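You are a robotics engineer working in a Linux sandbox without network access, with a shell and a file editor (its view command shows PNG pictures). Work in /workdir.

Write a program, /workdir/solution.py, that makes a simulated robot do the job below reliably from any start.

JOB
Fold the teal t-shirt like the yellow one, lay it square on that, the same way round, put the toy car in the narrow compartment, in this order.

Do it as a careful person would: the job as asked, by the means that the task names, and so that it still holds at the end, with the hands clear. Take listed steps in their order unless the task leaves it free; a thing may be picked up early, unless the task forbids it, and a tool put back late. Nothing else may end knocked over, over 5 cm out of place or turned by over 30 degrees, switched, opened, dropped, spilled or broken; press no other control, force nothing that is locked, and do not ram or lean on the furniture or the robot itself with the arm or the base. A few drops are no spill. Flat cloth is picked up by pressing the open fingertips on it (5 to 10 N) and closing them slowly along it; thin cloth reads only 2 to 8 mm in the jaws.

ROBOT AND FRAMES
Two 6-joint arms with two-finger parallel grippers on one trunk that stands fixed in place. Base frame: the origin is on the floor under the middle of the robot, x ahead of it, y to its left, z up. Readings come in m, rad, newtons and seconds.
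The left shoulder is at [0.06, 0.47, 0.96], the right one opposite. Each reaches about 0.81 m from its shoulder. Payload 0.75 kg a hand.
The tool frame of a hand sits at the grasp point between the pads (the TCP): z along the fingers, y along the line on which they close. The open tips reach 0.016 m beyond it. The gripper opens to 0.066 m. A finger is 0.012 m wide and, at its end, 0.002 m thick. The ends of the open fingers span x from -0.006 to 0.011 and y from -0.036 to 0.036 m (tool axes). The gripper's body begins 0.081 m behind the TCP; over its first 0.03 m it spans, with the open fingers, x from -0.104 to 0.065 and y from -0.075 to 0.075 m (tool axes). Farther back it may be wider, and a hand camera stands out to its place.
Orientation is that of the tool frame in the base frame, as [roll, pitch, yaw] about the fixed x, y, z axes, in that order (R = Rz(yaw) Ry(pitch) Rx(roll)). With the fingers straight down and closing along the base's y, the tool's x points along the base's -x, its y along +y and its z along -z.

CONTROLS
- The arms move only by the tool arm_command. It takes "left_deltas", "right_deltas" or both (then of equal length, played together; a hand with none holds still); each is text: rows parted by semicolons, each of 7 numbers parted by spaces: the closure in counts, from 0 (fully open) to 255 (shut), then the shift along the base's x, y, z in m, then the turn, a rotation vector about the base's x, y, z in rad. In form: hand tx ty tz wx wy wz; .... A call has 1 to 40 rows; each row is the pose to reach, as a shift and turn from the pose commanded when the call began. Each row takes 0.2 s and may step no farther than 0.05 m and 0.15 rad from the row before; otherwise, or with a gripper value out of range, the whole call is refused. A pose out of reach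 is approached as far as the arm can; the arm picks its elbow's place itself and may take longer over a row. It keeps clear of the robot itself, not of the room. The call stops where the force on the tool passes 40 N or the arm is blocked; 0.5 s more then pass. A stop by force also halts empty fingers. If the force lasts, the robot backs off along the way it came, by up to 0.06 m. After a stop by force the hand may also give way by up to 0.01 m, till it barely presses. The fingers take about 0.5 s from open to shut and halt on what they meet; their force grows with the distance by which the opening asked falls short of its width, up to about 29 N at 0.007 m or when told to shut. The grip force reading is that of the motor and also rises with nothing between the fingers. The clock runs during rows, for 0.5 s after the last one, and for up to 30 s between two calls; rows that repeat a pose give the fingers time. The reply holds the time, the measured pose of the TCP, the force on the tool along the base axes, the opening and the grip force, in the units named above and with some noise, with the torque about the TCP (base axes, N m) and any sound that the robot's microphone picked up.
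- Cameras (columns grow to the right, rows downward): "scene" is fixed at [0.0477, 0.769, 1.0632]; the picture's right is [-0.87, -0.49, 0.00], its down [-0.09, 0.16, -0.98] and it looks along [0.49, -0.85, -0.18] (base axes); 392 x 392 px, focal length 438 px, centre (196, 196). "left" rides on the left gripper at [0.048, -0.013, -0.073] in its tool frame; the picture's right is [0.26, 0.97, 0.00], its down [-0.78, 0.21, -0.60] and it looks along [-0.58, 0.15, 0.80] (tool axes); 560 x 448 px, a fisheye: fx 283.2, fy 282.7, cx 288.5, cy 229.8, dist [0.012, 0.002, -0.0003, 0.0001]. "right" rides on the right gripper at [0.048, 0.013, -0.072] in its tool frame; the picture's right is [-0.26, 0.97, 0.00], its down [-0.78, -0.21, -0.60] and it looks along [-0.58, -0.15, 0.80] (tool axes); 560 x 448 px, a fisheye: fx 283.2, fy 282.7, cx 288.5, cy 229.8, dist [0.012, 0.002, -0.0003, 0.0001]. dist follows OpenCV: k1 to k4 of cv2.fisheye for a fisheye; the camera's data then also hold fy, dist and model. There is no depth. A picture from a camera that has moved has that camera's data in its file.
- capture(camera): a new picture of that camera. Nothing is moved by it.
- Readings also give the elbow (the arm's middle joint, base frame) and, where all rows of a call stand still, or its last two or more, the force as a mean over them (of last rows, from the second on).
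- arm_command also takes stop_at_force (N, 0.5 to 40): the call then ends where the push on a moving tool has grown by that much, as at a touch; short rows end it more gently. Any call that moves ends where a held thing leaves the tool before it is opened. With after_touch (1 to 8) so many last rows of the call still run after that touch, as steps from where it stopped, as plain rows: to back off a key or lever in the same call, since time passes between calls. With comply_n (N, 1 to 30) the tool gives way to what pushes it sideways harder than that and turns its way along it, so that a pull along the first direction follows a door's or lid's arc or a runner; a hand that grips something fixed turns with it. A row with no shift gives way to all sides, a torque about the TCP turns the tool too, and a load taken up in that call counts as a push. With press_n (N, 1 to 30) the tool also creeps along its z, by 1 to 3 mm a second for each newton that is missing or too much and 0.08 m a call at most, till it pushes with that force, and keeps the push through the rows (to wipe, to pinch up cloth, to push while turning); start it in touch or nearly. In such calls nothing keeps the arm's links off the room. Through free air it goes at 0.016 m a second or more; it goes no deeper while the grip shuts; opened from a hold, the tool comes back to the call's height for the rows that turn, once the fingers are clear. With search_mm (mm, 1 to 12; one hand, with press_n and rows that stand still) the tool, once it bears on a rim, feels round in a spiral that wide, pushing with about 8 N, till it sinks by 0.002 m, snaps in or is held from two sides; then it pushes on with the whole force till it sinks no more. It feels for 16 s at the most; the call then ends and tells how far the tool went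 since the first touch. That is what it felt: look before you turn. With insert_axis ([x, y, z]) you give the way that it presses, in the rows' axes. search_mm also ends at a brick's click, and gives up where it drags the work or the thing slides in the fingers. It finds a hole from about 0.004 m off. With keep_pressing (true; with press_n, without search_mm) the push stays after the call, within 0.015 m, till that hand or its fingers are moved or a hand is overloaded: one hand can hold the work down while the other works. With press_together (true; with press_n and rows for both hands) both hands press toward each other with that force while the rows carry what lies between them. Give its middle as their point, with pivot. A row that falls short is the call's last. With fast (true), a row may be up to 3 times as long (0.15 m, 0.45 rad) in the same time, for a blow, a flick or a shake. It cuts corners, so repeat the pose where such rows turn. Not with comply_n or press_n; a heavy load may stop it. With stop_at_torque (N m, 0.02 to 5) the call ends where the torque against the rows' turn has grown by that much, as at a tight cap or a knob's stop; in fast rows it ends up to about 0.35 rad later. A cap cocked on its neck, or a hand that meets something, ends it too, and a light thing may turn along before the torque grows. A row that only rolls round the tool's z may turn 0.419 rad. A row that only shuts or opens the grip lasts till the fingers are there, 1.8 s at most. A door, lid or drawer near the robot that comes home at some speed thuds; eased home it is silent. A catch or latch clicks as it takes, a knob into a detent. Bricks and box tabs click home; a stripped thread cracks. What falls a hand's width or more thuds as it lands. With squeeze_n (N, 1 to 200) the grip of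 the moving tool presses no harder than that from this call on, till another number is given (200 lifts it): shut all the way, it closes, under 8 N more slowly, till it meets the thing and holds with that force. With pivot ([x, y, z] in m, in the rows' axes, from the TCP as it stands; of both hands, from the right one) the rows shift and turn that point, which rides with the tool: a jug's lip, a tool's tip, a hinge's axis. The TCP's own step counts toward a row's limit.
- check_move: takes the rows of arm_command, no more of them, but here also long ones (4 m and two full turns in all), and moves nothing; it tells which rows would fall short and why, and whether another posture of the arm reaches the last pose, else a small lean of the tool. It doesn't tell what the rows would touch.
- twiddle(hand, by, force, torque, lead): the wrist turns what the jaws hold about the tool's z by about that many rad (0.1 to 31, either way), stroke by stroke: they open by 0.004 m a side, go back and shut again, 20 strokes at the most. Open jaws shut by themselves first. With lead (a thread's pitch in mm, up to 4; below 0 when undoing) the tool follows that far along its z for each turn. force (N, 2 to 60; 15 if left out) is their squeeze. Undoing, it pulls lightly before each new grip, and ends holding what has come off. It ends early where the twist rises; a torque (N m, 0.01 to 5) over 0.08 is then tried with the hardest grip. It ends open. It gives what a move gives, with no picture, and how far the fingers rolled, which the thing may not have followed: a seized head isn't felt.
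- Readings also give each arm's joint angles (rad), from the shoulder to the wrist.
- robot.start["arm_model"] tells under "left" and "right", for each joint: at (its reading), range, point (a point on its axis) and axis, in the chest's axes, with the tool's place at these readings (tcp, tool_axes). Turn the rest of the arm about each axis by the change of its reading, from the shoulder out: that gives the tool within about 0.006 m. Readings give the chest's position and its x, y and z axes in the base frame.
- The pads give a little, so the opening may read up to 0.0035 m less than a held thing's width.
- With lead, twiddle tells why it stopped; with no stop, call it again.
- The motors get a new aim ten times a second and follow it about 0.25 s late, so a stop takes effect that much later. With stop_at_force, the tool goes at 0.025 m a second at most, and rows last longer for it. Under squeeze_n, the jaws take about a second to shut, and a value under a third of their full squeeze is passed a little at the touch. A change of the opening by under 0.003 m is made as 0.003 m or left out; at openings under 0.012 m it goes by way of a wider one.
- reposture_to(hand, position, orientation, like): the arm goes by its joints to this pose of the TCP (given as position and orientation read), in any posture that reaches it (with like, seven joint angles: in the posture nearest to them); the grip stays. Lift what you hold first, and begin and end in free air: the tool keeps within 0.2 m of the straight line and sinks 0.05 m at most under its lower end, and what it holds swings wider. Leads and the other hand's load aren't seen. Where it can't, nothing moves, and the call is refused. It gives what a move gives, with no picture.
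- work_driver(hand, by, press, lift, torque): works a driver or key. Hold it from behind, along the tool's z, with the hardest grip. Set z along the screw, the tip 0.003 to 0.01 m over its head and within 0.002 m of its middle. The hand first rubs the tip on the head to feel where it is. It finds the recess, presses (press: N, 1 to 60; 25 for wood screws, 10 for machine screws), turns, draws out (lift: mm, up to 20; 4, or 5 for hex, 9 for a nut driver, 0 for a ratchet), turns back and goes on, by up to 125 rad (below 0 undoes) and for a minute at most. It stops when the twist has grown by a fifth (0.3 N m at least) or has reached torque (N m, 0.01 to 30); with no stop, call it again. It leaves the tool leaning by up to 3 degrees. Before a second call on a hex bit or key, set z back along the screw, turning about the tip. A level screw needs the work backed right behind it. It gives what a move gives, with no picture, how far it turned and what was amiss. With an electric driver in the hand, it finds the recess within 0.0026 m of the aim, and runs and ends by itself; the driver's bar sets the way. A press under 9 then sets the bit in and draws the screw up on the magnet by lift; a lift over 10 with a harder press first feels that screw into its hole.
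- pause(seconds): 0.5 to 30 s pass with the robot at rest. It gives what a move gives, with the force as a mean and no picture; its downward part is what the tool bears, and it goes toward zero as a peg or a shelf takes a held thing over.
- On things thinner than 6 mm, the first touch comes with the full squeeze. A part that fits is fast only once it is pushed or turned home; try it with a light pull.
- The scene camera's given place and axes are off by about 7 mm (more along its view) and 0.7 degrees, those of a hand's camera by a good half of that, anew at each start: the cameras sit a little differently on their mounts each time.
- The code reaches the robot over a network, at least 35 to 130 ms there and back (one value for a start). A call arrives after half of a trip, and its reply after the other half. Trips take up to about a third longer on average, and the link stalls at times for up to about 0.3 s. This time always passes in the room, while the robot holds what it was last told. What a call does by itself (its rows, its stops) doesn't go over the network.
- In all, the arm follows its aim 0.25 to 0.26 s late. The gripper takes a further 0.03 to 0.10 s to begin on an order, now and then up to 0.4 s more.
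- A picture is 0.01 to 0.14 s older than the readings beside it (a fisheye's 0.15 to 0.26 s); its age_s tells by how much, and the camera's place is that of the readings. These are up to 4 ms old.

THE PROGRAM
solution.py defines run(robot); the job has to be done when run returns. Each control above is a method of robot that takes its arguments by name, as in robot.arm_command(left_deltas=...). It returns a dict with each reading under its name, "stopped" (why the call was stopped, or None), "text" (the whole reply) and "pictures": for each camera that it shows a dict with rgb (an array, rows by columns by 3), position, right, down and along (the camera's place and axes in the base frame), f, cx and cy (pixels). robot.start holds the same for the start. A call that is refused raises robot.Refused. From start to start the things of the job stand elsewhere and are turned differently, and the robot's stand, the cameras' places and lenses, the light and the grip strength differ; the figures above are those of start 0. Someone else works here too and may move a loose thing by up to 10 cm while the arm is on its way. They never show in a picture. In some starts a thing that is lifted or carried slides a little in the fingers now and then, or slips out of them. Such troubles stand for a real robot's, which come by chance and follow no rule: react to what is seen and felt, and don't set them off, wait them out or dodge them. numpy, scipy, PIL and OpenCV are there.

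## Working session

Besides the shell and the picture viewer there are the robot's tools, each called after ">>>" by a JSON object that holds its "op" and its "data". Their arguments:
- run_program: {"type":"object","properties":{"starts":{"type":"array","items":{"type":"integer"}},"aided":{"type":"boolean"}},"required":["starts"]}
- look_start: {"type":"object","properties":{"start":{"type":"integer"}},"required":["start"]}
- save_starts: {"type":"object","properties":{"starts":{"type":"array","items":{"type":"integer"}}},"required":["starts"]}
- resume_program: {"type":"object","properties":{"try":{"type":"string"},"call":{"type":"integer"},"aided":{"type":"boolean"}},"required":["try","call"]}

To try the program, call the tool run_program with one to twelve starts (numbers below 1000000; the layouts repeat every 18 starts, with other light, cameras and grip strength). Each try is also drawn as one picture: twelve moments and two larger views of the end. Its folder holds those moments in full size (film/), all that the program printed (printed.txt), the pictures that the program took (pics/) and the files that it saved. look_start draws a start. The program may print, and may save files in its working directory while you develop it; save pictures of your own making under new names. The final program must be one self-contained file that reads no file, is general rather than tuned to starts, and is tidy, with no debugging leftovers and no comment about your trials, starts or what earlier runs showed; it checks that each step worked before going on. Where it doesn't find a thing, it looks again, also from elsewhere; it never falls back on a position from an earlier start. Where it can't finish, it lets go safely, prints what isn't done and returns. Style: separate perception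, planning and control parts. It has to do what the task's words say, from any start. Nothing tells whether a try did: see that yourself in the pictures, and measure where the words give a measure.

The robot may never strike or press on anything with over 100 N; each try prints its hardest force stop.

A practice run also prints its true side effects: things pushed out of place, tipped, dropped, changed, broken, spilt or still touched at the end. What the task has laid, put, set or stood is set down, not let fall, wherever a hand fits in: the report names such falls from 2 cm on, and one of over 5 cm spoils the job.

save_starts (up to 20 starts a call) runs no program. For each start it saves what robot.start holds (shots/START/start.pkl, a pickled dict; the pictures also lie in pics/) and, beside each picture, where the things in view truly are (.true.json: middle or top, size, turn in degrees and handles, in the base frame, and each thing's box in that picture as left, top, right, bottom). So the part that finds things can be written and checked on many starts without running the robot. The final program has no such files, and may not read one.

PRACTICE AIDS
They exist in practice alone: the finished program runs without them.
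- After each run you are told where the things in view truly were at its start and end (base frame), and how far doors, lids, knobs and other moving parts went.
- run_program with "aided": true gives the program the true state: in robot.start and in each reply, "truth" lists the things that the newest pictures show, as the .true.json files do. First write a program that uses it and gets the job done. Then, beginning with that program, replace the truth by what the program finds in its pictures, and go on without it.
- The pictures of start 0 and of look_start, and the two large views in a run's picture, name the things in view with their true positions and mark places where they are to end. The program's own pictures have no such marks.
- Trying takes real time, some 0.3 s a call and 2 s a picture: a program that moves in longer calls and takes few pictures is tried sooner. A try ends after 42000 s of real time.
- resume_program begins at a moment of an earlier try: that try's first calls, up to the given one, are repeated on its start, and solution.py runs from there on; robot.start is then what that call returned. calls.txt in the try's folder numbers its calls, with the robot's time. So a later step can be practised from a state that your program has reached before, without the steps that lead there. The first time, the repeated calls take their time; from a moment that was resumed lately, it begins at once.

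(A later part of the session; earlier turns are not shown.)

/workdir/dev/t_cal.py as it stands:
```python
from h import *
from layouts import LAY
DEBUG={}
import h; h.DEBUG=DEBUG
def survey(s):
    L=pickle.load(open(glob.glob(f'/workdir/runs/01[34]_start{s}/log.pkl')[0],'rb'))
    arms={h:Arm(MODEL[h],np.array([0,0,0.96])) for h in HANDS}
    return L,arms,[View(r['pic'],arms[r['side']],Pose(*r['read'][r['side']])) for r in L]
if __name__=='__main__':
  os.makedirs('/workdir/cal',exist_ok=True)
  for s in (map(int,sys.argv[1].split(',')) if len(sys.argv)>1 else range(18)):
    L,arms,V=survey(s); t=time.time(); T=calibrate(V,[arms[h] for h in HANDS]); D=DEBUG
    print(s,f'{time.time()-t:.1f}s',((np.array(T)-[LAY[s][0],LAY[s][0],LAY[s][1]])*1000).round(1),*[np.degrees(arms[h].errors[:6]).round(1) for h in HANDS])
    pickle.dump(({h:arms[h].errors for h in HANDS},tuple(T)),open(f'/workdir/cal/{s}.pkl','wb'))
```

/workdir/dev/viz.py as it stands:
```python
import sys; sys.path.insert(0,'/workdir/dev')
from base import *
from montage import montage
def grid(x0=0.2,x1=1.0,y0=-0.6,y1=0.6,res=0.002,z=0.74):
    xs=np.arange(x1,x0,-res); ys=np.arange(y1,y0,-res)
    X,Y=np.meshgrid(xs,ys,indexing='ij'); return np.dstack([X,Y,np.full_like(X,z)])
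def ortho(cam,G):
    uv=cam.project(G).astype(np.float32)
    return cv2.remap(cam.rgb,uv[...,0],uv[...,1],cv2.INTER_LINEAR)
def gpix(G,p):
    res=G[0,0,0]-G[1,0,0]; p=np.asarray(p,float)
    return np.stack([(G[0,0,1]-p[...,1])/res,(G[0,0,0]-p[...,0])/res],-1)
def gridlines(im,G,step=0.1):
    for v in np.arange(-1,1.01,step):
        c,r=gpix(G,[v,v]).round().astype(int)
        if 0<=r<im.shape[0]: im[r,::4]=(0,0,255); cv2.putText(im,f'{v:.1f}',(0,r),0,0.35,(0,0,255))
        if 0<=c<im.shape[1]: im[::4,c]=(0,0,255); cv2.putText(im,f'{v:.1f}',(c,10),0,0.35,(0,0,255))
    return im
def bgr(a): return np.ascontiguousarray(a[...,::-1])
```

```bash
cd /workdir/dev; cat pick.py | head -60; cat h.py; cat runviews.py; sed -n 1,80p ../src/b2_things.py
```

```text
"""python3 dev/pick.py cols N  RUN_startS:id:t[cx,cy,half,z] | RUN:id:c[x0,y0,size] | RUN:id:r"""
from tv import *
N=int(sys.argv[2]); ims=[]; lab=[]; C={}
for s in sys.argv[3:]:
    run,i,k=s.split(':'); p=runpath(run)
    if p not in C: C[p]=pickle.load(open(p+'/log.pkl','rb'))
    if int(i)>=len(C[p]): continue
    r=C[p][int(i)]; a=eval(k[1:] or '0')
    if k[0]=='t': im=topview(r,grid(a[0]-a[2],a[0]+a[2],a[1]-a[2],a[1]+a[2],2*a[2]/N,a[3]))
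    else:
        a=a or ([0,0,392] if r['side']=='scene' else [56,0,448]); im=cv2.resize(bgr(r['pic']['rgb'])[a[1]:a[1]+a[2],a[0]:a[0]+a[2]],(N,N),interpolation=cv2.INTER_CUBIC)
    ims.append(im[:N,:N]); lab.append(f'{run}:{i}')
montage(ims,int(sys.argv[1]),'/workdir/dev/t.png',1,lab)
import sys,os,glob,pickle,time
sys.path.insert(0,'/workdir/dev')
for _f in sorted(glob.glob(os.environ.get('SRC','/workdir/src')+'/*.py')): exec(compile(open(_f).read(),_f,'exec'),globals())
np.set_printoptions(suppress=True,linewidth=200,precision=4)
from montage import montage
d=np.radians
MODEL=pickle.load(open('/workdir/shots/0/start.pkl','rb'))['arm_model']
T0=time.time(); STATES={}; SHOTS=[]
def log(*a):
    with open('log.txt','a') as f: print(*a,file=f)
def key(reply): return (round(reply['time_s'],1),)+tuple(np.round(reply['left_position'],2))+tuple(np.round(reply['right_position'],2))
def trace(b,paths):
    o=b.reply
    for h in paths:
        P=b.pose(h)
        log(f"  t={o['time_s']:.1f} ({time.time()-T0:.0f}s) {h} tip={P.tip.round(4)} e={((P.tip-b.aim[h].tip)*1000).round(1)} eR={np.degrees(rotvec(P.R@b.aim[h].R.T)).round(1)} w={b.width[h]} gf={b.grip_force[h]} F={o[h+'_wrist_force']}",(o['stopped'] or '')[:90], 'SHORT '+o['text'][o['text'].find('short')-60:][:200] if 'short' in o['text'] else '')
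    STATES[o['time_s']]=dict(sent=dict(b.sent),aim=dict(b.aim),lag=dict(b.lag),opening=dict(b.opening),read=dict(b.read))
    pickle.dump({t:{k:{h:tuple(v) if isinstance(v,tuple) else v for h,v in x.items()} for k,x in s.items()} for t,s in STATES.items()},open('states.pkl','wb'))
def startno(): return int(os.getcwd().split('start')[-1])
def body(robot,cal=True):
    b=Body(robot,robot.start.get('arm_model') or MODEL); s=startno()
    if cal:
        f=f'/workdir/cal/{s}.pkl'
        X=pickle.load(open(f if os.path.exists(f) else f'/workdir/runs/004_start{s}/cal.pkl','rb'))[0]
        for h in HANDS: b.arms[h].errors=X[h]; b.restart(h)
    t=robot.start['time_s']
    if t>0:
        for f in sorted(glob.glob(f'/workdir/runs/*_start{s}/states.pkl'))[::-1]:
            S=pickle.load(open(f,'rb')); ts=[x for x in S if x<=t+0.15]
            if ts and t-max(ts)<4 and all(dist(S[max(ts)]['read'][h][0],b.read[h].tip)<0.003 for h in HANDS):
                x=S[max(ts)]; b.lag=x['lag']; b.opening=x['opening']; b.sent={h:Pose(*x['sent'][h]) for h in HANDS}; b.aim={h:Pose(*x['aim'][h]) for h in HANDS}; log('state from',f,max(ts)); break
        for h in HANDS: b.holding[h]=b.opening[h]==SHUT and b.width[h]>0.001
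    return b
def shot(b,h,settle=True):
    if settle and h!='scene': b.take(b.robot.pause(seconds=0.5))
    o=b.robot.capture(camera=h); pic=o['pictures'][h]
    rec=dict(side=h,pic=pic,truth=o.get('truth'),read={k:tuple(v) for k,v in b.read.items()},w=dict(b.width),errors=b.arms[h].errors.copy() if h in HANDS else None)
    SHOTS.append(rec); pickle.dump(SHOTS,open('log.pkl','wb'))
    for t in o.get('truth') or []:
        if t['name'].startswith('teal'): log('  shot',len(SHOTS)-1,h,'truth',t.get('own_corners'),t.get('neck'),t.get('lies_open'),t.get('top_z'))
    return rec
def teal(rec):
    for t in rec['truth'] or []:
        if t['name'].startswith('teal'): return t
def fit(b,h,tip,yaw,free=True):
    a=b.arms[h]; tip=np.array(tip,float); best=None
    for lean in d(np.arange(0,50 if tip[2]<0.85 else 90,2.5)):
        P=Pose(tip,tool_axes(yaw,lean,a.bearing(tip) if free else yaw)); m=a.margin(P)
        if m>0.15: return P
        if best is None or m>best[0]: best=(m,P)
    log('LOW margin',h,tip,best[0]); return best[1]
def pinch(b,h,xy,yaw,opening=0.035,force=8,rows=6,lift=0.03,R=None,z=0):
    a=b.arms[h]
    if R is None:
        best=None
        for lean in d(np.arange(0,50,2.5)):
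            s=1 if np.cos(yaw-a.bearing(xy))>0 else -1
            R=tool_axes(yaw,s*lean); m=min(a.margin(Pose(above(xy,k),R)) for k in (-0.01,0.06))
            if best is None or m>best[0]: best=(m,R)
            if m>0.15: break
        R=best[1]
    b.travel(opening=opening,**{h:Pose(above(xy,0.07+z),R)})
    b.move(step=0.02,**{h:Pose(above(xy,0.022+z),R)})
    e=b.pose(h).tip-b.aim[h].tip; e[2]=0
    depth=force*a.radius(xy)**2/310
    b.move(step=0.008,**{h:Pose(above(xy,z-depth)-e,R)})
    b.set_opening([h],SHUT,rows)
    if lift: b.move(step=0.015,**{h:Pose(above(xy,lift+z),R)})
    b.holding[h]=b.width[h]>EMPTY_WIDTH
    log('PINCH',h,xy,b.width[h],b.grip_force[h]); return b.holding[h]
def cam_of(rec):
    c=Camera(rec['pic'])
    if rec['side'] in HANDS:
        a=Arm(MODEL[rec['side']],np.array([0,0,0.96])); a.errors=rec['errors']; r=Pose(*rec['read'][rec['side']]); t=a.true_pose(r); M=t.R@r.R.T
        c.p=t.tip+M@(c.p+c.R@a.errors[15:18]-r.tip); c.R=M@c.R@rot(a.errors[12:15])
    return c
def sync(b):
    for h,s in zip(HANDS,(1,-1)):
        P=Pose(np.array([0.36,0.3*s,1.08]),tool_axes(0))
        b.take(b.robot.reposture_to(hand=h,position=tcp(P).tolist(),orientation=Rotation.from_matrix(P.R).as_euler('xyz').tolist()))
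        b.sent[h]=P; b.aim[h]=b.pose(h)
def look(b,*pts,h='left',yaw=0):
    for p in pts:
        b.travel(opening=0.066,**{h:fit(b,h,p,d(yaw))}); r=shot(b,h)
    return r
PARK=Pose(np.array([0.3,-0.25,1.0]),tool_axes(d(30)))
def slide(b,h,p,q,yaw,turn,force=6,opening=0.066,z=0.003):
    a=b.arms[h]; p=np.array(p,float); q=np.array(q,float)
    b.travel(opening=opening,**{h:Pose(above(p,0.06),tool_axes(yaw))})
    dep=lambda x: z-force*a.radius(x)**2/310
    b.move(step=0.012,**{h:Pose(above(p,dep(p)),tool_axes(yaw))})
    b.move(step=0.02,turn=0.08,**{h:Pose(above(q,dep(q)),tool_axes(yaw+turn))})
    b.move(**{h:Pose(above(q,0.07),tool_axes(yaw+turn))})
def release(b,hands,opening=0.03,up=0.08):
    b.set_opening(hands,opening); b.move(**{h:Pose(b.aim[h].tip+UP*up,b.aim[h].R) for h in hands})
def pinch_R(b,h,xy,yaw):
    a=b.arms[h]; best=None
    for lean in d(np.arange(0,50,2.5)):
        s=1 if np.cos(yaw-a.bearing(xy))>0 else -1
        R=tool_axes(yaw,s*lean); m=min(a.margin(Pose(above(xy,k),R)) for k in (-0.01,0.06))
        if best is None or m>best[0]: best=(m,R)
        if m>0.15: break
    if best[0]<0.05: log('LOW pinch',h,xy,best[0])
    return best[1]
def pinch2(b,opening=0.03,force=7,rows=5,lift=0.02,**T):
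    """T: hand -> (xy,yaw) or (xy,R)"""
    R={h:pinch_R(b,h,*T[h]) if np.ndim(T[h][1])==0 else T[h][1] for h in T}; P=lambda z,e=None:{h:Pose(above(T[h][0],z[h] if isinstance(z,dict) else z)-(e[h] if e else 0),R[h]) for h in T}
    b.travel(opening=opening,**P(0.075)); b.move(step=0.02,**P(0.025))
    e={h:b.pose(h).tip-b.aim[h].tip for h in T}
    for h in T: e[h][:2]+=along(b.arms[h].bearing(T[h][0]))*0.02*max(b.arms[h].radius(T[h][0])-0.4,0)
    b.move(step=0.009,**P({h:0.002-force*b.arms[h].radius(T[h][0])**2/310 for h in T},e))
    b.set_opening(list(T),SHUT,rows)
    at={h:b.pose(h).tip for h in T}
    if lift: b.move(step=0.015,**P(lift))
    for h in T: b.holding[h]=b.width[h]>EMPTY_WIDTH; log('PINCH',h,T[h][0],'at',at[h],b.width[h],b.grip_force[h])
DEBUG={}
def view(b,h,settle=True):
    r=shot(b,h,settle); v=View(r['pic'],b.arms[h],b.read[h]); v.truth=r['truth']; return v
def view_of(r):
    a=Arm(MODEL[r['side']],np.array([0,0,0.96])); a.errors=r['errors']; return View(r['pic'],a,Pose(*r['read'][r['side']]))
SURVEY=[((0.36,0.30,1.12),0,0,0),((0.44,0.42,1.05),60,0,0),((0.42,0.38,1.0),20,25,-90),((0.40,0.25,1.0),-20,25,90),((0.34,0.2,0.92),-10,0,0),((0.42,0.26,1.10),-80,0,0),((0.56,0.25,1.08),-150,22,-25),((0.52,0.22,1.05),-30,15,-25)]
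class W: pass
def setup(robot):
    """body + world; surveys at time 0, else loads the world of an earlier run of this start"""
    s=startno(); f=f'/workdir/cal/{s}.pkl'; g=f'/workdir/cal/w{s}.pkl'; w=W()
    if robot.start['time_s']==0:
        b=body(robot,os.path.exists(g)); sync(b)
        if not os.path.exists(g):
            V=[]
            for p,yaw,lean,to in SURVEY:
                b.travel(**{h:Pose(np.array(p)*[1,k,1],tool_axes(d(yaw*k),d(lean),d(to*k))) for h,k in zip(HANDS,(1,-1))})
                V+=[view(b,'left'),view(b,'right',False)]
            sent=dict(b.sent); T=calibrate(V,[b.arms[h] for h in HANDS])
            for h in HANDS: b.aim[h]=b.pose(h)
            pile=find_pile(V); box=find_box(V,pile)
            X=dict(table=T,pile=pile,box=box,comp=find_compartment(V,box),car=find_car(V),lid=find_lid(V,box))
            pickle.dump(({h:b.arms[h].errors for h in HANDS},tuple(T)),open(f,'wb')); pickle.dump({k:v and tuple(v) for k,v in X.items()},open(g,'wb'))
            os.rename('log.pkl','survey.pkl'); SHOTS.clear()
    else: b=body(robot)
    for k,v in pickle.load(open(g,'rb')).items(): setattr(w,k,v and (Table if k=='table' else Block)(*v))
    c=w.box.corners(); w.x0=w.table.near; w.y0=max(-0.05,c[:,1].max()+0.04 if c[np.argmax(c[:,1]),0]<w.x0+0.38 else -1)
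    log('NOTE world',w.table,w.y0)
    return b,w
def runno(): return int(os.path.basename(os.getcwd())[:3])
def see(b,target,yaws=(-25,20),height=0.45,h='left'):
    V=[]
    for y in yaws:
        b.travel(opening=0.066,**{h:viewing(b.arms[h],np.array(target)+perp(along(0))*y*0.002,height,d(y))}); V.append(view(b,h))
    return V
def press_depth(b,h,xy,force): return force*b.arms[h].radius(xy)**2/310
def pinchp(b,opening=0.03,force=7,rows=5,lift=0.02,**P):
    """P: hand -> Pose on the cloth"""
    up=lambda z,e=None:{h:Pose(P[h].tip+UP*(z[h] if isinstance(z,dict) else z)-(e[h] if e else 0),P[h].R) for h in P}
    b.travel(opening=opening,**up(0.075)); b.move(step=0.02,**up(0.025))
    e={h:b.pose(h).tip-b.aim[h].tip for h in P}
    for h in P: e[h][:2]+=along(b.arms[h].bearing(P[h].tip))*0.02*max(b.arms[h].radius(P[h].tip)-0.4,0)
    b.move(step=0.009,**up({h:0.002-press_depth(b,h,P[h].tip,force) for h in P},e))
    b.set_opening(list(P),SHUT,rows)
    at={h:b.pose(h).tip for h in P}
    if lift: b.move(step=0.015,**up(lift))
    for h in P: b.holding[h]=b.width[h]>EMPTY_WIDTH; log('PINCH',h,P[h].tip,'at',at[h],b.width[h],b.grip_force[h])
    return all(b.holding[h] for h in P)
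def wait(b,s): b.take(b.robot.pause(seconds=s)); b.check_holds()
def mark(b,name): log('NOTE MARK',name,'t=',b.reply['time_s'],f'real {time.time()-T0:.0f}')
"""views of a run's shots, calibrated as they were in the run"""
from t_col import *
import tv
def runviews(run,ids):
    p=tv.runpath(run); S=pickle.load(open(p+'/log.pkl','rb')); snap=pickle.load(open(p+'/snaps.pkl','rb'))[-1]
    arms={h:Arm(snap['model'][h],np.array(snap['chest'])) for h in HANDS}
    for h in HANDS: arms[h].errors=snap['errors'][h]
    return arms,[View(S[i]['pic'],arms[S[i]['side']],Pose(*S[i]['read'][S[i]['side']])) for i in ids],S
# =====================================================================================
# Perception: the things on the table
# =====================================================================================

class Block(namedtuple("Block", "centre yaw size top")):
    """An upright block; its first size is measured along `yaw`."""

    def local(self, points):
        return (np.asarray(points)[..., :2] - self.centre) @ np.c_[along(self.yaw), perp(along(self.yaw))]

    def distance(self, points):
        """How far points lie outside of its outline, seen from above."""
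        beyond = np.abs(self.local(points)) - np.asarray(self.size) / 2
        return np.linalg.norm(np.maximum(beyond, 0), axis=-1) + np.minimum(beyond.max(-1), 0)

    def at(self, offsets):
        """The places that lie so far ahead and to the left of its middle."""
        return self.centre + np.asarray(offsets) @ np.array([along(self.yaw), perp(along(self.yaw))])

    def corners(self):
        return self.at(np.array([(1, 1), (1, -1), (-1, -1), (-1, 1)]) * self.size / 2)

    def outline(self):
        return np.linspace(self.corners(), np.roll(self.corners(), 1, 0), 24).reshape(-1, 2)

    def offset(self, other):
        """How far its corners lie from those of another block, at most."""
        return np.linalg.norm(self.corners() - other.corners(), axis=1).max()

    def carried(self, old, new):
        """Where this block is once the block `old`, which holds it, has become `new`."""
        return self._replace(centre=new.at(old.local(self.centre)), yaw=self.yaw + new.yaw - old.yaw)

    def facing(self, direction):
        """The same block, with the one of its four yaws that is nearest to the direction."""
        quarters = int(np.round(wrap(direction - self.yaw) / (np.pi / 2)))
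        size = np.asarray(self.size)[::-1] if quarters % 2 else self.size
        return self._replace(yaw=wrap(self.yaw + quarters * np.pi / 2), size=size)


COLOURS = {     # bounds on log(red / green) and log(blue / green), the table being grey
    "teal": (-3.0, -0.3, -0.08, 0.28),
    "pink": (0.15, 0.62, 0.055, 0.4),
    "red": (0.62, 3.0, -0.06, 0.3),
    "yellow": (-0.1, 0.22, -3.0, -0.33),
}


def coloured(view, name):
    red, blue = np.log(view.colour[..., 0] / view.colour[..., 1]), np.log(view.colour[..., 2] / view.colour[..., 1])
    low_red, high_red, low_blue, high_blue = COLOURS[name]
    return (low_red < red) & (red < high_red) & (low_blue < blue) & (blue < high_blue)


class Plan:
    """A map of a level plane, seen from above."""

    def __init__(self, z, low=(0.1, -0.75), high=(1.1, 0.7), cell=0.004):
        self.low, self.cell = np.array(low, float), cell
        x, y = np.meshgrid(np.arange(low[0], high[0], cell), np.arange(low[1], high[1], cell))
        self.points = np.dstack([x, y, np.full_like(x, z)])

    def places(self, pixels):
        return self.low + np.asarray(pixels) * self.cell

    def pixels(self, places):
        return (np.asarray(places)[..., :2] - self.low) / self.cell

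    def blend(self, views, image_of):
        """The mean of the views' images on this plane, steep and near views counting most."""
        total, weights = 0.0, 0.0
        for view in views:
            pixels = view.project(self.points)
            steepness = (view.p[2] - self.points[..., 2]) / np.linalg.norm(self.points - view.p, axis=2)
            weight = (sample(~view.hidden, pixels) > 0.99) * np.maximum(steepness, 0) ** 4
            total, weights = total + weight * sample(image_of(view), pixels), weights + weight
        return total / np.maximum(weights, 1e-6), weights > 0.01

    def filled(self, outline):
        mask = np.zeros(self.points.shape[:2], np.uint8)
```

```bash
cd /workdir; sed -n 80,240p src/b2_things.py
```

```text
        mask = np.zeros(self.points.shape[:2], np.uint8)
        return cv2.fillPoly(mask, [np.int32(np.round(self.pixels(outline)))], 1)

    def patches(self, mask, least_area):
        """The outlines of the mask's patches, the largest first."""
        outlines = cv2.findContours(mask.astype(np.uint8), cv2.RETR_EXTERNAL, cv2.CHAIN_APPROX_NONE)[0]
        return [self.places(outline[:, 0]) for outline in sorted(outlines, key=cv2.contourArea, reverse=True)
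                if cv2.contourArea(outline) * self.cell ** 2 > least_area]


def block_around(points, top):
    centre, size, angle = cv2.minAreaRect(np.float32(points))
    return Block(np.array(centre), rad(angle), np.array(size), top)


def coloured_patches(views, names, top, least_area):
    """The outlines of the patches that show these colours at a height."""
    plan = Plan(top)
    share, _ = plan.blend(views, lambda view: sum(coloured(view, name) for name in names))
    return plan.patches(cv2.morphologyEx((share > 0.55).astype(np.uint8), cv2.MORPH_CLOSE, disc(3)), least_area)


def coloured_blocks(views, names, top, least_area):
    return [block_around(outline, top) for outline in coloured_patches(views, names, top, least_area)]


def outline_rays(view, names, near, bottom):
    """The rays along the outline of the coloured thing that the rough block `near` stands for."""
    mask = sum(coloured(view, name) for name in names).astype(np.uint8)
    mask = cv2.morphologyEx(cv2.morphologyEx(mask, cv2.MORPH_CLOSE, disc(2)), cv2.MORPH_OPEN, disc(1))
    outlines = cv2.findContours(mask, cv2.RETR_EXTERNAL, cv2.CHAIN_APPROX_NONE)[0]
    pixels = np.concatenate([outline[:, 0] for outline in outlines if len(outline) > 30] + [np.zeros((0, 2))]) + 0.5
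    rays = view.rays(pixels)
    pixels = pixels[(rays[:, 2] < -0.3) & (np.abs(block_misfit(near, bottom, view.p, rays)) < 0.02)]
    if len(pixels) < 20:
        return np.zeros((0, 3))
    hull = cv2.convexHull(np.float32(view.on_plane(pixels, near.top)[:, :2]))
    depth = np.array([cv2.pointPolygonTest(hull, tuple(p), True) for p in view.on_plane(pixels, near.top)[:, :2]])
    visible = cv2.erode((~view.hidden).astype(np.uint8), disc(3), borderValue=0)
    return view.rays(spread(pixels[(depth < 0.003) & (sample(visible, pixels) > 0.5)], 80))


def block_misfit(block, bottom, origin, rays):
    """How far rays pass outside of a block."""
    heights = np.linspace(bottom, block.top, 5)[:, None]
    places = origin + rays * ((heights - origin[2]) / np.minimum(rays[:, 2], -0.01))[..., None]
    return block.distance(places).min(0) * np.abs(rays[:, 2])


def fit_block(views, names, guess, bottom=TABLE_Z):
    """The block whose outline fits the coloured thing's in all the views."""
    outlines = [(view.p, outline_rays(view, names, guess, bottom)) for view in views]
    if sum(len(rays) for _, rays in outlines) < 30:
        return guess
    x = start = np.r_[guess.centre, guess.yaw, guess.size, guess.top]
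    leeway = np.array([0.02, 0.02, 0.3, 0.02, 0.02, 0.002])

    def residuals(x, scale):
        block = Block(x[:2], x[2], x[3:5], x[5])
        misfits = np.concatenate([block_misfit(block, bottom, *outline) for outline in outlines])
        return np.r_[0.3 * softened(misfits / scale), (x - start) / leeway]

    for scale in (0.006, 0.002):
        x = least_squares(residuals, x, args=(scale,), x_scale=leeway, max_nfev=20).x
    return Block(x[:2], x[2], x[3:5], x[5])


def star_centre(views, outline, height):
    """The middle of the white print on the shirt within this outline, or None."""
    plan = Plan(height, outline.min(0) - 0.02, outline.max(0) + 0.02, 0.002)
    white, _ = plan.blend(views, lambda view: (np.abs(np.log(view.colour / view.colour[..., 1:2])).max(2) < 0.2)
                          & (view.colour[..., 1] > 0.6))
    stars = plan.patches((white > 0.5) & (cv2.erode(plan.filled(outline), disc(6)) > 0), 0.0004)
    return stars[0].mean(0) if stars else None


BOX_HEIGHT, COMPARTMENT_FLOOR, PILE_HEIGHT, PACKET_HEIGHT, CAR_HEIGHT = 0.068, 0.03, 0.042, 0.025, 0.03
CAR_BODY, CAR_SIZE = (0.067, 0.024), (0.074, 0.041)


def find_pile(views):
    """The yellow shirt, its yaw pointing to its collar."""
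    top = TABLE_Z + PILE_HEIGHT
    blocks = coloured_blocks(views, ["yellow"], top, 0.015)
    if not blocks:
        return None
    steep = sorted(views, key=lambda view: unit(np.append(blocks[0].centre, top) - view.p)[2])
    pile = fit_block(steep[:3], ["yellow"], blocks[0], top - 0.012)
    star = star_centre(views, pile.corners(), top)
    return None if star is None else pile.facing(heading(pile.centre - star))


def find_box(views, pile):
    """The box that the pile lies in, its yaw pointing from its narrow compartment to the pile."""
    top = TABLE_Z + BOX_HEIGHT
    filled = [block for block in coloured_blocks(views, ["pink", "yellow", "teal"], top, 0.03)
              if block.distance(pile.centre) < 0]
    walls = [patch for patch in coloured_patches(views, ["pink"], top, 0.0005)
             if filled and filled[0].distance(patch.mean(0)) < 0]
    if not walls:
        return None
    box = fit_block(views, ["pink"], fit_block(views, ["pink"], block_around(np.concatenate(walls), top)))
    lengthwise = along(box.yaw + np.argmax(box.size) * np.pi / 2)
    return box.facing(heading(lengthwise * np.sign(lengthwise @ along(pile.yaw))))


def find_compartment(views, box, pile):
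    """The narrow compartment: it lies between the box's end and the bright top of the divider."""
    plan = Plan(box.top, box.centre - 0.2, box.centre + 0.2, 0.002)
    brightness, seen = plan.blend(views, lambda view: view.colour[..., 2] * coloured(view, "pink"))
    local = box.local(plan.points)
    inside = seen & (np.abs(local[..., 1]) < 0.4 * box.size[1])
    widths = 2 * box.local(pile.centre)[0] + np.arange(-0.016, 0.025, 0.002)
    profile = np.array([brightness[inside & (np.abs(local[..., 0] + box.size[0] / 2 - width) < 0.0015)].mean()
                        for width in widths])
    width = widths[np.argmax(profile - ndimage.grey_opening(profile, 7))]
    return Block(box.at(((width - box.size[0]) / 2, 0)), box.yaw, np.array([width, box.size[1]]) - 0.006, box.top)


def find_car(views, floor=0.0):
    """The red thing of the toy car's size that stands at this height, its yaw pointing along it."""
    cars = []
    for block in coloured_blocks(views, ["red"], TABLE_Z + floor + CAR_HEIGHT, 0.0008):
        block = fit_block(views, ["red"], block, TABLE_Z + floor + 0.008)
        cars.append(block.facing(block.yaw + np.argmax(block.size) * np.pi / 2))
    car = min(cars, key=lambda car: dist(car.size, CAR_BODY), default=None)
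    return car._replace(size=np.array(CAR_SIZE)) if car and dist(car.size, CAR_BODY) < 0.022 else None


def not_bare(view):
    """Where the picture shows something other than the plain table top."""
    shade = np.log(view.colour)
    contrast = cv2.morphologyEx(cv2.GaussianBlur(shade, (0, 0), 1.0), cv2.MORPH_GRADIENT, disc(3)).max(2)
    return ((np.abs(shade - shade[..., 1:2]).max(2) > 0.1) | (np.abs(shade[..., 1]) > 0.45)
            | (contrast > max(0.12, 2 * np.median(contrast))))


class Room:
    """A map of how far places on the table lie from all things but those of the job."""

    def __init__(self, views, table, things):
        self.plan = Plan(TABLE_Z + 0.01, (table.near + 0.02, -0.7), (table.far - 0.02, table.left - 0.02))
        share, seen = self.plan.blend(views, not_bare)
        apart = np.min([thing.distance(self.plan.points) for thing in things], 0) > 0.025
        taken = (((share > 0.5) | ~seen) & apart).astype(np.uint8)
        for operation, radius in ((cv2.MORPH_CLOSE, 5), (cv2.MORPH_OPEN, 3), (cv2.MORPH_CLOSE, 12)):
            taken = cv2.morphologyEx(taken, operation, disc(radius))
        self.clearance = ndimage.distance_transform_edt(taken == 0)

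    def at(self, places):
        cells = self.plan.pixels(places).T[::-1]
        return ndimage.map_coordinates(self.clearance, cells, order=1, mode="nearest") * self.plan.cell
```

```bash
cd /workdir; ls -la runs/055_start58/ | head; grep -E "NOTE (find_shirt|fit_pattern|PRINT|corner_to|hanging|STEP|SHUT)" runs/055_start58/log.txt | cut -c1-170 | sed -n 1,130p
```

```text
total 452032
drwxr-xr-x   4 agent agent      4096 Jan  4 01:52 .
drwxr-xr-x 117 agent agent      4096 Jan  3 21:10 ..
-rw-r--r--   1 agent agent     64912 Jan  1  1970 calls.txt
drwxr-xr-x   2 agent agent      4096 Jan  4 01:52 film
-rw-r--r--   1 agent agent   1097173 Jan  1  1970 film.png
-rw-r--r--   1 agent agent 459635930 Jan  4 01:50 log.pkl
-rw-r--r--   1 agent agent    368332 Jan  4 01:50 log.txt
drwxr-xr-x   2 agent agent     36864 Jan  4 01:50 pics
-rw-r--r--   1 agent agent      4290 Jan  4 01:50 printed.txt
NOTE STEP survey after call 2 t=2.3 real=1
NOTE find_shirt n=16 shot=15 c=[0.493 0.335] yaw=-0 size=[0.193 0.21 ] fill=0.72 star=None whole=True
NOTE STEP spread after call 34 t=32.0 real=174
NOTE find_shirt n=1 shot=16 c=[0.493 0.335] yaw=2 size=[0.192 0.215] fill=0.72 star=None whole=True
NOTE find_shirt n=2 shot=17 c=[0.492 0.335] yaw=1 size=[0.191 0.214] fill=0.72 star=None whole=True
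NOTE fit_pattern [0.23  0.241] -49 fit=0.76
NOTE fit_pattern [0.68  0.542] 117 fit=0.83
NOTE corner_to_lift (array([0.419, 0.44 ]), 81)
NOTE SHUT {'left': (0.0053, [0.427, 0.427, 0.742])}
NOTE hanging_ends ([[0.495, 0.051, 0.927], [0.503, 0.111, 0.931]], array([0.476, 0.118, 1.335]))
NOTE SHUT {'right': (0.0023, [0.504, 0.054, 0.917])}
NOTE find_shirt n=1 shot=20 c=[0.489 0.209] yaw=-0 size=[0.292 0.401] fill=0.62 star=[0.4661 0.223 ] whole=False
NOTE fit_pattern [0.28  0.067] -51 fit=1.00
NOTE SHUT {'left': (0.0025, [0.608, 0.21, 0.744])}
NOTE PRINT Trouble in spread: the left hand lost its hold
NOTE STEP spread after call 70 t=136.0 real=901
NOTE find_shirt n=1 shot=21 c=[0.457 0.123] yaw=-26 size=[0.147 0.236] fill=0.65 star=None whole=True
NOTE find_shirt n=2 shot=22 c=[0.458 0.123] yaw=-25 size=[0.147 0.236] fill=0.65 star=None whole=True
NOTE fit_pattern [0.754 0.052] 97 fit=0.89
NOTE fit_pattern [0.734 0.026] 45 fit=0.86
NOTE corner_to_lift (array([0.426, 0.224]), 137)
NOTE SHUT {'left': (0.0032, [0.441, 0.219, 0.746])}
NOTE hanging_ends ([[0.492, 0.087, 1.035]], array([0.475, 0.118, 1.335]))
NOTE SHUT {'right': (0.0023, [0.501, 0.09, 1.025])}
NOTE find_shirt n=1 shot=25 c=[0.419 0.18 ] yaw=4 size=[0.163 0.322] fill=0.62 star=None whole=False
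NOTE find_shirt n=2 shot=26 c=[0.419 0.18 ] yaw=4 size=[0.163 0.322] fill=0.63 star=None whole=False
NOTE find_shirt n=3 shot=27 c=[0.418 0.178] yaw=3 size=[0.163 0.326] fill=0.64 star=None whole=False
NOTE find_shirt n=4 shot=28 c=[0.418 0.177] yaw=3 size=[0.163 0.324] fill=0.63 star=None whole=False
NOTE find_shirt n=5 shot=29 c=[0.419 0.177] yaw=3 size=[0.162 0.325] fill=0.65 star=None whole=False
NOTE fit_pattern [0.692 0.216] 110 fit=0.64
NOTE PRINT Trouble in spread: the shirt has not come to lie open on its back
NOTE STEP spread after call 114 t=210.6 real=1526
NOTE find_shirt n=1 shot=30 c=[0.418 0.169] yaw=-0 size=[0.167 0.338] fill=0.65 star=None whole=True
NOTE find_shirt n=2 shot=31 c=[0.418 0.169] yaw=0 size=[0.167 0.338] fill=0.65 star=None whole=True
NOTE fit_pattern [0.692 0.195] 106 fit=0.84
NOTE fit_pattern [0.19 0.05] -73 fit=0.84
NOTE corner_to_lift (array([0.492, 0.18 ]), 62)
NOTE SHUT {'left': (0.0039, [0.485, 0.188, 0.742])}
NOTE hanging_ends ([[0.444, 0.08, 0.965], [0.531, 0.105, 0.973]], array([0.476, 0.118, 1.337]))
NOTE SHUT {'right': (0.0025, [0.452, 0.082, 0.956])}
NOTE find_shirt n=1 shot=34 c=[0.483 0.223] yaw=2 size=[0.296 0.418] fill=0.65 star=None whole=False
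NOTE find_shirt n=2 shot=35 c=[0.482 0.223] yaw=2 size=[0.296 0.418] fill=0.65 star=None whole=False
NOTE find_shirt n=3 shot=36 c=[0.482 0.223] yaw=2 size=[0.296 0.418] fill=0.65 star=None whole=False
NOTE find_shirt n=4 shot=37 c=[0.482 0.222] yaw=2 size=[0.296 0.417] fill=0.65 star=None whole=False
NOTE find_shirt n=5 shot=38 c=[0.483 0.222] yaw=2 size=[0.296 0.417] fill=0.66 star=None whole=False
NOTE fit_pattern [0.681 0.303] 111 fit=0.68
NOTE PRINT Trouble in spread: the shirt has not come to lie open on its back
NOTE STEP spread after call 158 t=280.7 real=1969
NOTE find_shirt n=1 shot=39 c=[0.483 0.212] yaw=2 size=[0.296 0.437] fill=0.65 star=None whole=False
NOTE find_shirt n=2 shot=40 c=[0.483 0.212] yaw=2 size=[0.296 0.437] fill=0.65 star=None whole=False
NOTE find_shirt n=3 shot=41 c=[0.483 0.212] yaw=2 size=[0.296 0.437] fill=0.65 star=None whole=False
NOTE find_shirt n=4 shot=42 c=[0.483 0.212] yaw=2 size=[0.295 0.437] fill=0.65 star=None whole=False
NOTE find_shirt n=5 shot=43 c=[0.483 0.213] yaw=2 size=[0.295 0.436] fill=0.65 star=None whole=True
NOTE fit_pattern [0.278 0.106] -48 fit=0.79
NOTE fit_pattern [0.495 0.448] 164 fit=0.79
NOTE corner_to_lift (array([0.363, 0.426]), 97)
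NOTE SHUT {'left': (0.0032, [0.364, 0.412, 0.742])}
NOTE hanging_ends ([[0.549, 0.174, 0.922], [0.434, 0.12, 0.938]], array([0.476, 0.118, 1.338]))
NOTE PRINT Trouble in spread: the right arm does not reach [0.5  0.16 0.95]
NOTE STEP spread after call 191 t=335.1 real=2115
NOTE find_shirt n=1 shot=46 c=[0.49  0.082] yaw=-8 size=[0.236 0.171] fill=0.65 star=None whole=True
NOTE find_shirt n=2 shot=47 c=[0.491 0.083] yaw=-8 size=[0.237 0.171] fill=0.65 star=None whole=True
NOTE fit_pattern [0.737 0.266] 150 fit=0.76
NOTE fit_pattern [ 0.401 -0.176] -44 fit=0.87
NOTE corner_to_lift (array([0.384, 0.178]), 114)
NOTE SHUT {'left': (0.0039, [0.399, 0.179, 0.739])}
NOTE hanging_ends ([[0.528, 0.143, 0.935], [0.444, 0.109, 0.939]], array([0.477, 0.118, 1.335]))
NOTE PRINT Trouble in spread: the right arm does not reach [0.54 0.15 0.93]
NOTE STEP spread after call 215 t=378.4 real=2239
NOTE find_shirt n=1 shot=50 c=[0.469 0.101] yaw=-16 size=[0.221 0.166] fill=0.72 star=None whole=True
NOTE find_shirt n=2 shot=51 c=[0.469 0.1  ] yaw=-13 size=[0.217 0.168] fill=0.72 star=None whole=True
NOTE fit_pattern [0.703 0.286] 149 fit=0.86
NOTE fit_pattern [ 0.352 -0.148] -46 fit=0.79
NOTE corner_to_lift (array([0.579, 0.121]), 84)
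NOTE SHUT {'left': (0.0048, [0.572, 0.118, 0.746])}
NOTE hanging_ends ([[0.41, 0.17, 0.937]], array([0.474, 0.12 , 1.337]))
NOTE SHUT {'right': (0.0018, [0.418, 0.172, 0.925])}
NOTE find_shirt n=1 shot=54 c=[0.428 0.221] yaw=1 size=[0.221 0.413] fill=0.65 star=None whole=False
NOTE find_shirt n=2 shot=55 c=[0.425 0.223] yaw=3 size=[0.222 0.412] fill=0.65 star=None whole=False
NOTE find_shirt n=3 shot=56 c=[0.425 0.223] yaw=3 size=[0.223 0.412] fill=0.66 star=None whole=False
NOTE find_shirt n=4 shot=57 c=[0.425 0.223] yaw=3 size=[0.222 0.412] fill=0.66 star=None whole=False
NOTE find_shirt n=5 shot=58 c=[0.425 0.223] yaw=3 size=[0.223 0.412] fill=0.67 star=None whole=False
NOTE fit_pattern [0.199 0.338] -116 fit=0.61
NOTE PRINT Trouble in spread: the shirt has not come to lie open on its back
NOTE STEP spread after call 259 t=451.1 real=2527
NOTE find_shirt n=1 shot=59 c=[0.424 0.22 ] yaw=3 size=[0.225 0.422] fill=0.66 star=None whole=False
NOTE find_shirt n=2 shot=60 c=[0.424 0.22 ] yaw=3 size=[0.225 0.422] fill=0.66 star=None whole=False
NOTE find_shirt n=3 shot=61 c=[0.424 0.22 ] yaw=3 size=[0.225 0.423] fill=0.66 star=None whole=False
NOTE find_shirt n=4 shot=62 c=[0.424 0.22 ] yaw=3 size=[0.224 0.423] fill=0.66 star=None whole=False
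NOTE find_shirt n=5 shot=63 c=[0.423 0.221] yaw=3 size=[0.224 0.422] fill=0.66 star=None whole=True
NOTE fit_pattern [0.206 0.346] -117 fit=0.89
NOTE fit_pattern [0.343 0.06 ] -35 fit=0.98
NOTE corner_to_lift (array([0.485, 0.396]), 84)
NOTE SHUT {'left': (0.0023, [0.478, 0.385, 0.743])}
NOTE hanging_ends ([[0.512, 0.185, 0.886], [0.513, 0.091, 0.898]], array([0.472, 0.118, 1.338]))
NOTE PRINT Trouble in spread: the right arm does not reach [0.47 0.17 0.92]
NOTE STEP spread after call 292 t=506.5 real=2679
NOTE find_shirt n=1 shot=66 c=[0.483 0.116] yaw=-15 size=[0.205 0.137] fill=0.74 star=None whole=True
NOTE find_shirt n=2 shot=67 c=[0.482 0.116] yaw=-15 size=[0.202 0.137] fill=0.74 star=None whole=True
NOTE fit_pattern [ 0.437 -0.169] 14 fit=0.84
NOTE fit_pattern [ 0.391 -0.157] -43 fit=0.87
NOTE corner_to_lift (array([0.397, 0.186]), 89)
NOTE SHUT {'left': (0.0067, [0.408, 0.18, 0.741])}
NOTE hanging_ends ([[0.533, 0.124, 0.97], [0.431, 0.092, 0.974]], array([0.474, 0.117, 1.338]))
NOTE SHUT {'right': (0.0025, [0.542, 0.126, 0.945])}
NOTE find_shirt n=1 shot=70 c=[0.471 0.203] yaw=14 size=[0.173 0.392] fill=0.62 star=None whole=False
NOTE find_shirt n=2 shot=71 c=[0.47  0.203] yaw=13 size=[0.177 0.392] fill=0.62 star=None whole=False
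NOTE find_shirt n=3 shot=72 c=[0.469 0.202] yaw=12 size=[0.179 0.39 ] fill=0.63 star=None whole=False
NOTE find_shirt n=4 shot=73 c=[0.469 0.202] yaw=12 size=[0.179 0.389] fill=0.62 star=None whole=False
NOTE find_shirt n=5 shot=74 c=[0.469 0.202] yaw=12 size=[0.178 0.388] fill=0.63 star=None whole=False
NOTE fit_pattern [0.195 0.114] -66 fit=0.82
NOTE PRINT Trouble in spread: the shirt has not come to lie open on its back
NOTE STEP spread after call 336 t=582.0 real=3036
NOTE find_shirt n=1 shot=75 c=[0.452 0.188] yaw=1 size=[0.209 0.378] fill=0.60 star=None whole=False
NOTE find_shirt n=2 shot=76 c=[0.452 0.188] yaw=1 size=[0.209 0.378] fill=0.60 star=None whole=True
NOTE fit_pattern [0.195 0.114] -66 fit=0.79
NOTE fit_pattern [0.747 0.01 ] 50 fit=0.81
NOTE corner_to_lift (array([0.345, 0.371]), 96)
NOTE SHUT {'left': (0.0051, [0.354, 0.359, 0.742])}
NOTE hanging_ends ([[0.46, 0.119, 0.949], [0.467, 0.079, 0.949]], array([0.474, 0.118, 1.337]))
NOTE SHUT {'right': (0.0016, [0.476, 0.082, 0.94])}
NOTE find_shirt n=1 shot=79 c=[0.455 0.208] yaw=6 size=[0.178 0.397] fill=0.67 star=None whole=False
NOTE find_shirt n=2 shot=80 c=[0.455 0.209] yaw=6 size=[0.178 0.398] fill=0.68 star=None whole=False
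NOTE find_shirt n=3 shot=81 c=[0.455 0.209] yaw=6 size=[0.178 0.398] fill=0.69 star=None whole=False
NOTE find_shirt n=4 shot=82 c=[0.456 0.206] yaw=6 size=[0.178 0.393] fill=0.70 star=None whole=False
NOTE find_shirt n=5 shot=83 c=[0.447 0.203] yaw=1 size=[0.193 0.383] fill=0.68 star=None whole=False
NOTE fit_pattern [0.186 0.102] -64 fit=0.97
NOTE PRINT Trouble in spread: the shirt has not come to lie open on its back
NOTE STEP spread after call 380 t=652.1 real=3344
NOTE find_shirt n=1 shot=84 c=[0.444 0.187] yaw=-1 size=[0.2   0.416] fill=0.64 star=None whole=False
```

```bash
cd /workdir/dev; cat tv.py | head -40; cat t_col.py | head -20; cat montage.py; grep -m3 "shot 2[0-2] " ../runs/055_start58/log.txt; tail -30 ../runs/055_start58/printed.txt
```

```text
"""top views: python3 dev/tv.py RUN ids [x0,x1,y0,y1,res,z] [cols]"""
from h import *
from viz import grid,gpix,gridlines,bgr
def runpath(a):
    if a=='-': return sorted(glob.glob('/workdir/runs/*'))[-1]
    return sorted(glob.glob(f"/workdir/runs/{a}") or glob.glob(f"/workdir/runs/{a}*"))[-1]
def topview(r,G):
    c=cam_of(r); uv=c.project(G).astype(np.float32); im=gridlines(bgr(cv2.remap(c.rgb,uv[...,0]-0.5,uv[...,1]-0.5,cv2.INTER_LINEAR)),G)
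    t=teal(r)
    if t and 'own_corners' in t:
        for k,p in enumerate(t['own_corners']+[t['neck']]):
            u=gpix(G,p).astype(int); cv2.circle(im,tuple(u),2,(0,0,255),-1); cv2.putText(im,str(k),tuple(u+5),0,0.4,(0,0,255),1)
    return im
if __name__=='__main__':
    G=grid(*(eval(sys.argv[3]) if len(sys.argv)>3 and sys.argv[3]!='-' else (0.26,0.78,-0.15,0.5,0.0012,0.748))); ims=[]; lab=[]
    for run in sys.argv[1].split(','):
        L=pickle.load(open(runpath(run)+'/log.pkl','rb'))
        for i in (range(len(L)) if sys.argv[2]=='all' else sys.argv[2].split(',')):
            raw=str(i).startswith('r'); i=int(str(i).lstrip('r')); r=L[i]
            im=bgr(r['pic']['rgb']) if raw or r['side']=='scene' else topview(r,G)
            if im.shape[0]>G.shape[0]: k=G.shape[0]/im.shape[0]; im=cv2.resize(im,None,fx=k,fy=k,interpolation=cv2.INTER_AREA)
            ims.append(im); lab.append(f'{run}:{i}')
    montage(ims,min(len(ims),int(sys.argv[4]) if len(sys.argv)>4 else 3),'/workdir/dev/t.png',1,lab)
from t_cal import *
def calsurvey(s):
    L,arms,V=survey(s); X,T=pickle.load(open(f'/workdir/cal/{s}.pkl','rb'))
    for h in HANDS: arms[h].errors=X[h]
    for v in V: v.place()
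    return L,arms,V,Table(*T)
def truths(L):
    return {t['name']:t for r in L for t in r['truth']}
if __name__=='__main__':
    im=np.full((800,800,3),255,np.uint8); H=np.zeros((800,800)); C=np.zeros((800,800,3))
    for s in range(18):
        L,arms,V,T=calsurvey(s)
        for v in V[::1]:
            c=v.colour[~v.hidden][::7]; a=np.log(c[:,0]/c[:,1]); b=np.log(c[:,2]/c[:,1])
            u=np.clip((400+a*200).astype(int),0,799); w=np.clip((400-b*200).astype(int),0,799)
            np.add.at(H,(w,u),1); np.add.at(C,(w,u),c/c.max(1,keepdims=True))
        if s<3: print({k:(t.get('centre') or t.get('top'),t.get('size'),t.get('yaw')) for k,t in truths(L).items()})
        a=arms
        print(s,*[((a[h].true_pose(P).tip-P.tip)*1000).round(0) for h,sg in zip(HANDS,(1,-1)) for P in (Pose(np.array([0.45,0.25*sg,0.75]),tool_axes(0)),Pose(np.array([0.45,0.05*sg,0.75]),tool_axes(-1.5*sg)),Pose(np.array([0.7,0.25*sg,0.8]),tool_axes(0,0.7)))])
    k=np.clip(np.log1p(H)/5,0,1)[...,None]; im=(k*C/np.maximum(H,1)[...,None]*255)[...,::-1].astype(np.uint8).copy()
import sys, cv2, numpy as np
def montage(paths, cols, out, scale=1.0, labels=None):
    ims=[]
    for i,p in enumerate(paths):
        im=cv2.imread(p) if isinstance(p,str) else p
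        im=cv2.resize(im,None,fx=scale,fy=scale,interpolation=cv2.INTER_AREA)
        if labels: cv2.putText(im,str(labels[i]),(5,18),0,0.6,(0,0,255),2)
        ims.append(im)
    H=max(i.shape[0] for i in ims); W=max(i.shape[1] for i in ims)
    rows=(len(ims)+cols-1)//cols
    M=np.zeros((rows*H,cols*W,3),np.uint8)
    for i,im in enumerate(ims):
        r,c=divmod(i,cols); M[r*H:r*H+im.shape[0],c*W:c*W+im.shape[1]]=im
    cv2.imwrite(out,M)
if __name__=='__main__':
    montage(sys.argv[4:],int(sys.argv[2]),sys.argv[1],float(sys.argv[3]),[p.split('/')[-1][:12] for p in sys.argv[4:]])
  shot 20 left [[0.526, 0.146, 0.741], [0.343, -0.01, 0.753], [0.634, 0.071, 0.748], [0.357, 0.413, 0.742]] [0.565, 0.295, 0.742] 0.777
  shot 21 left [[0.55, 0.171, 0.754], [0.401, 0.023, 0.743], [0.459, 0.118, 0.753], [0.401, 0.048, 0.741]] [0.469, 0.227, 0.742] 0.821
  shot 22 left [[0.55, 0.171, 0.754], [0.401, 0.023, 0.743], [0.459, 0.118, 0.753], [0.401, 0.048, 0.741]] [0.469, 0.227, 0.742] 0.821
Trouble in spread: the shirt has not come to lie open on its back
Trouble in spread: the shirt has not come to lie open on its back
Trouble in spread: the shirt has not come to lie open on its back
Trouble in spread: the shirt has not come to lie open on its back
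Trouble in spread: the shirt has not come to lie open on its back
Trouble in spread: the shirt has not come to lie open on its back
Trouble in spread: the shirt has not come to lie open on its back
Trouble in spread: the shirt has not come to lie open on its back
Trouble in spread: the shirt has not come to lie open on its back
Trouble in spread: the shirt has not come to lie open on its back
Trouble in spread: the shirt has not come to lie open on its back
Trouble in spread: the right arm does not reach [0.43 0.18 0.93]
Trouble in spread: the left hand lost its hold
Trouble in spread: the shirt has not come to lie open on its back
Trouble in spread: the shirt has not come to lie open on its back
Trouble in spread: the teal shirt is not seen
Trouble in spread: the teal shirt is not seen
Trouble in spread: the teal shirt is not seen
Trouble in spread: the teal shirt is not seen
Trouble in spread: the teal shirt is not seen
Trouble in spread: the teal shirt is not seen
Trouble in spread: the teal shirt is not seen
Trouble in spread: the teal shirt is not seen
Trouble in spread: the teal shirt is not seen
Trouble in spread: the teal shirt is not seen
Trouble in spread: the teal shirt is not seen
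Trouble in spread: the teal shirt is not seen
Trouble in spread: the teal shirt is not seen
Trouble in spread: the teal shirt is not seen
undone ['fold the t-shirt', 'lay it on the yellow one', 'put the car in the compartment']
```

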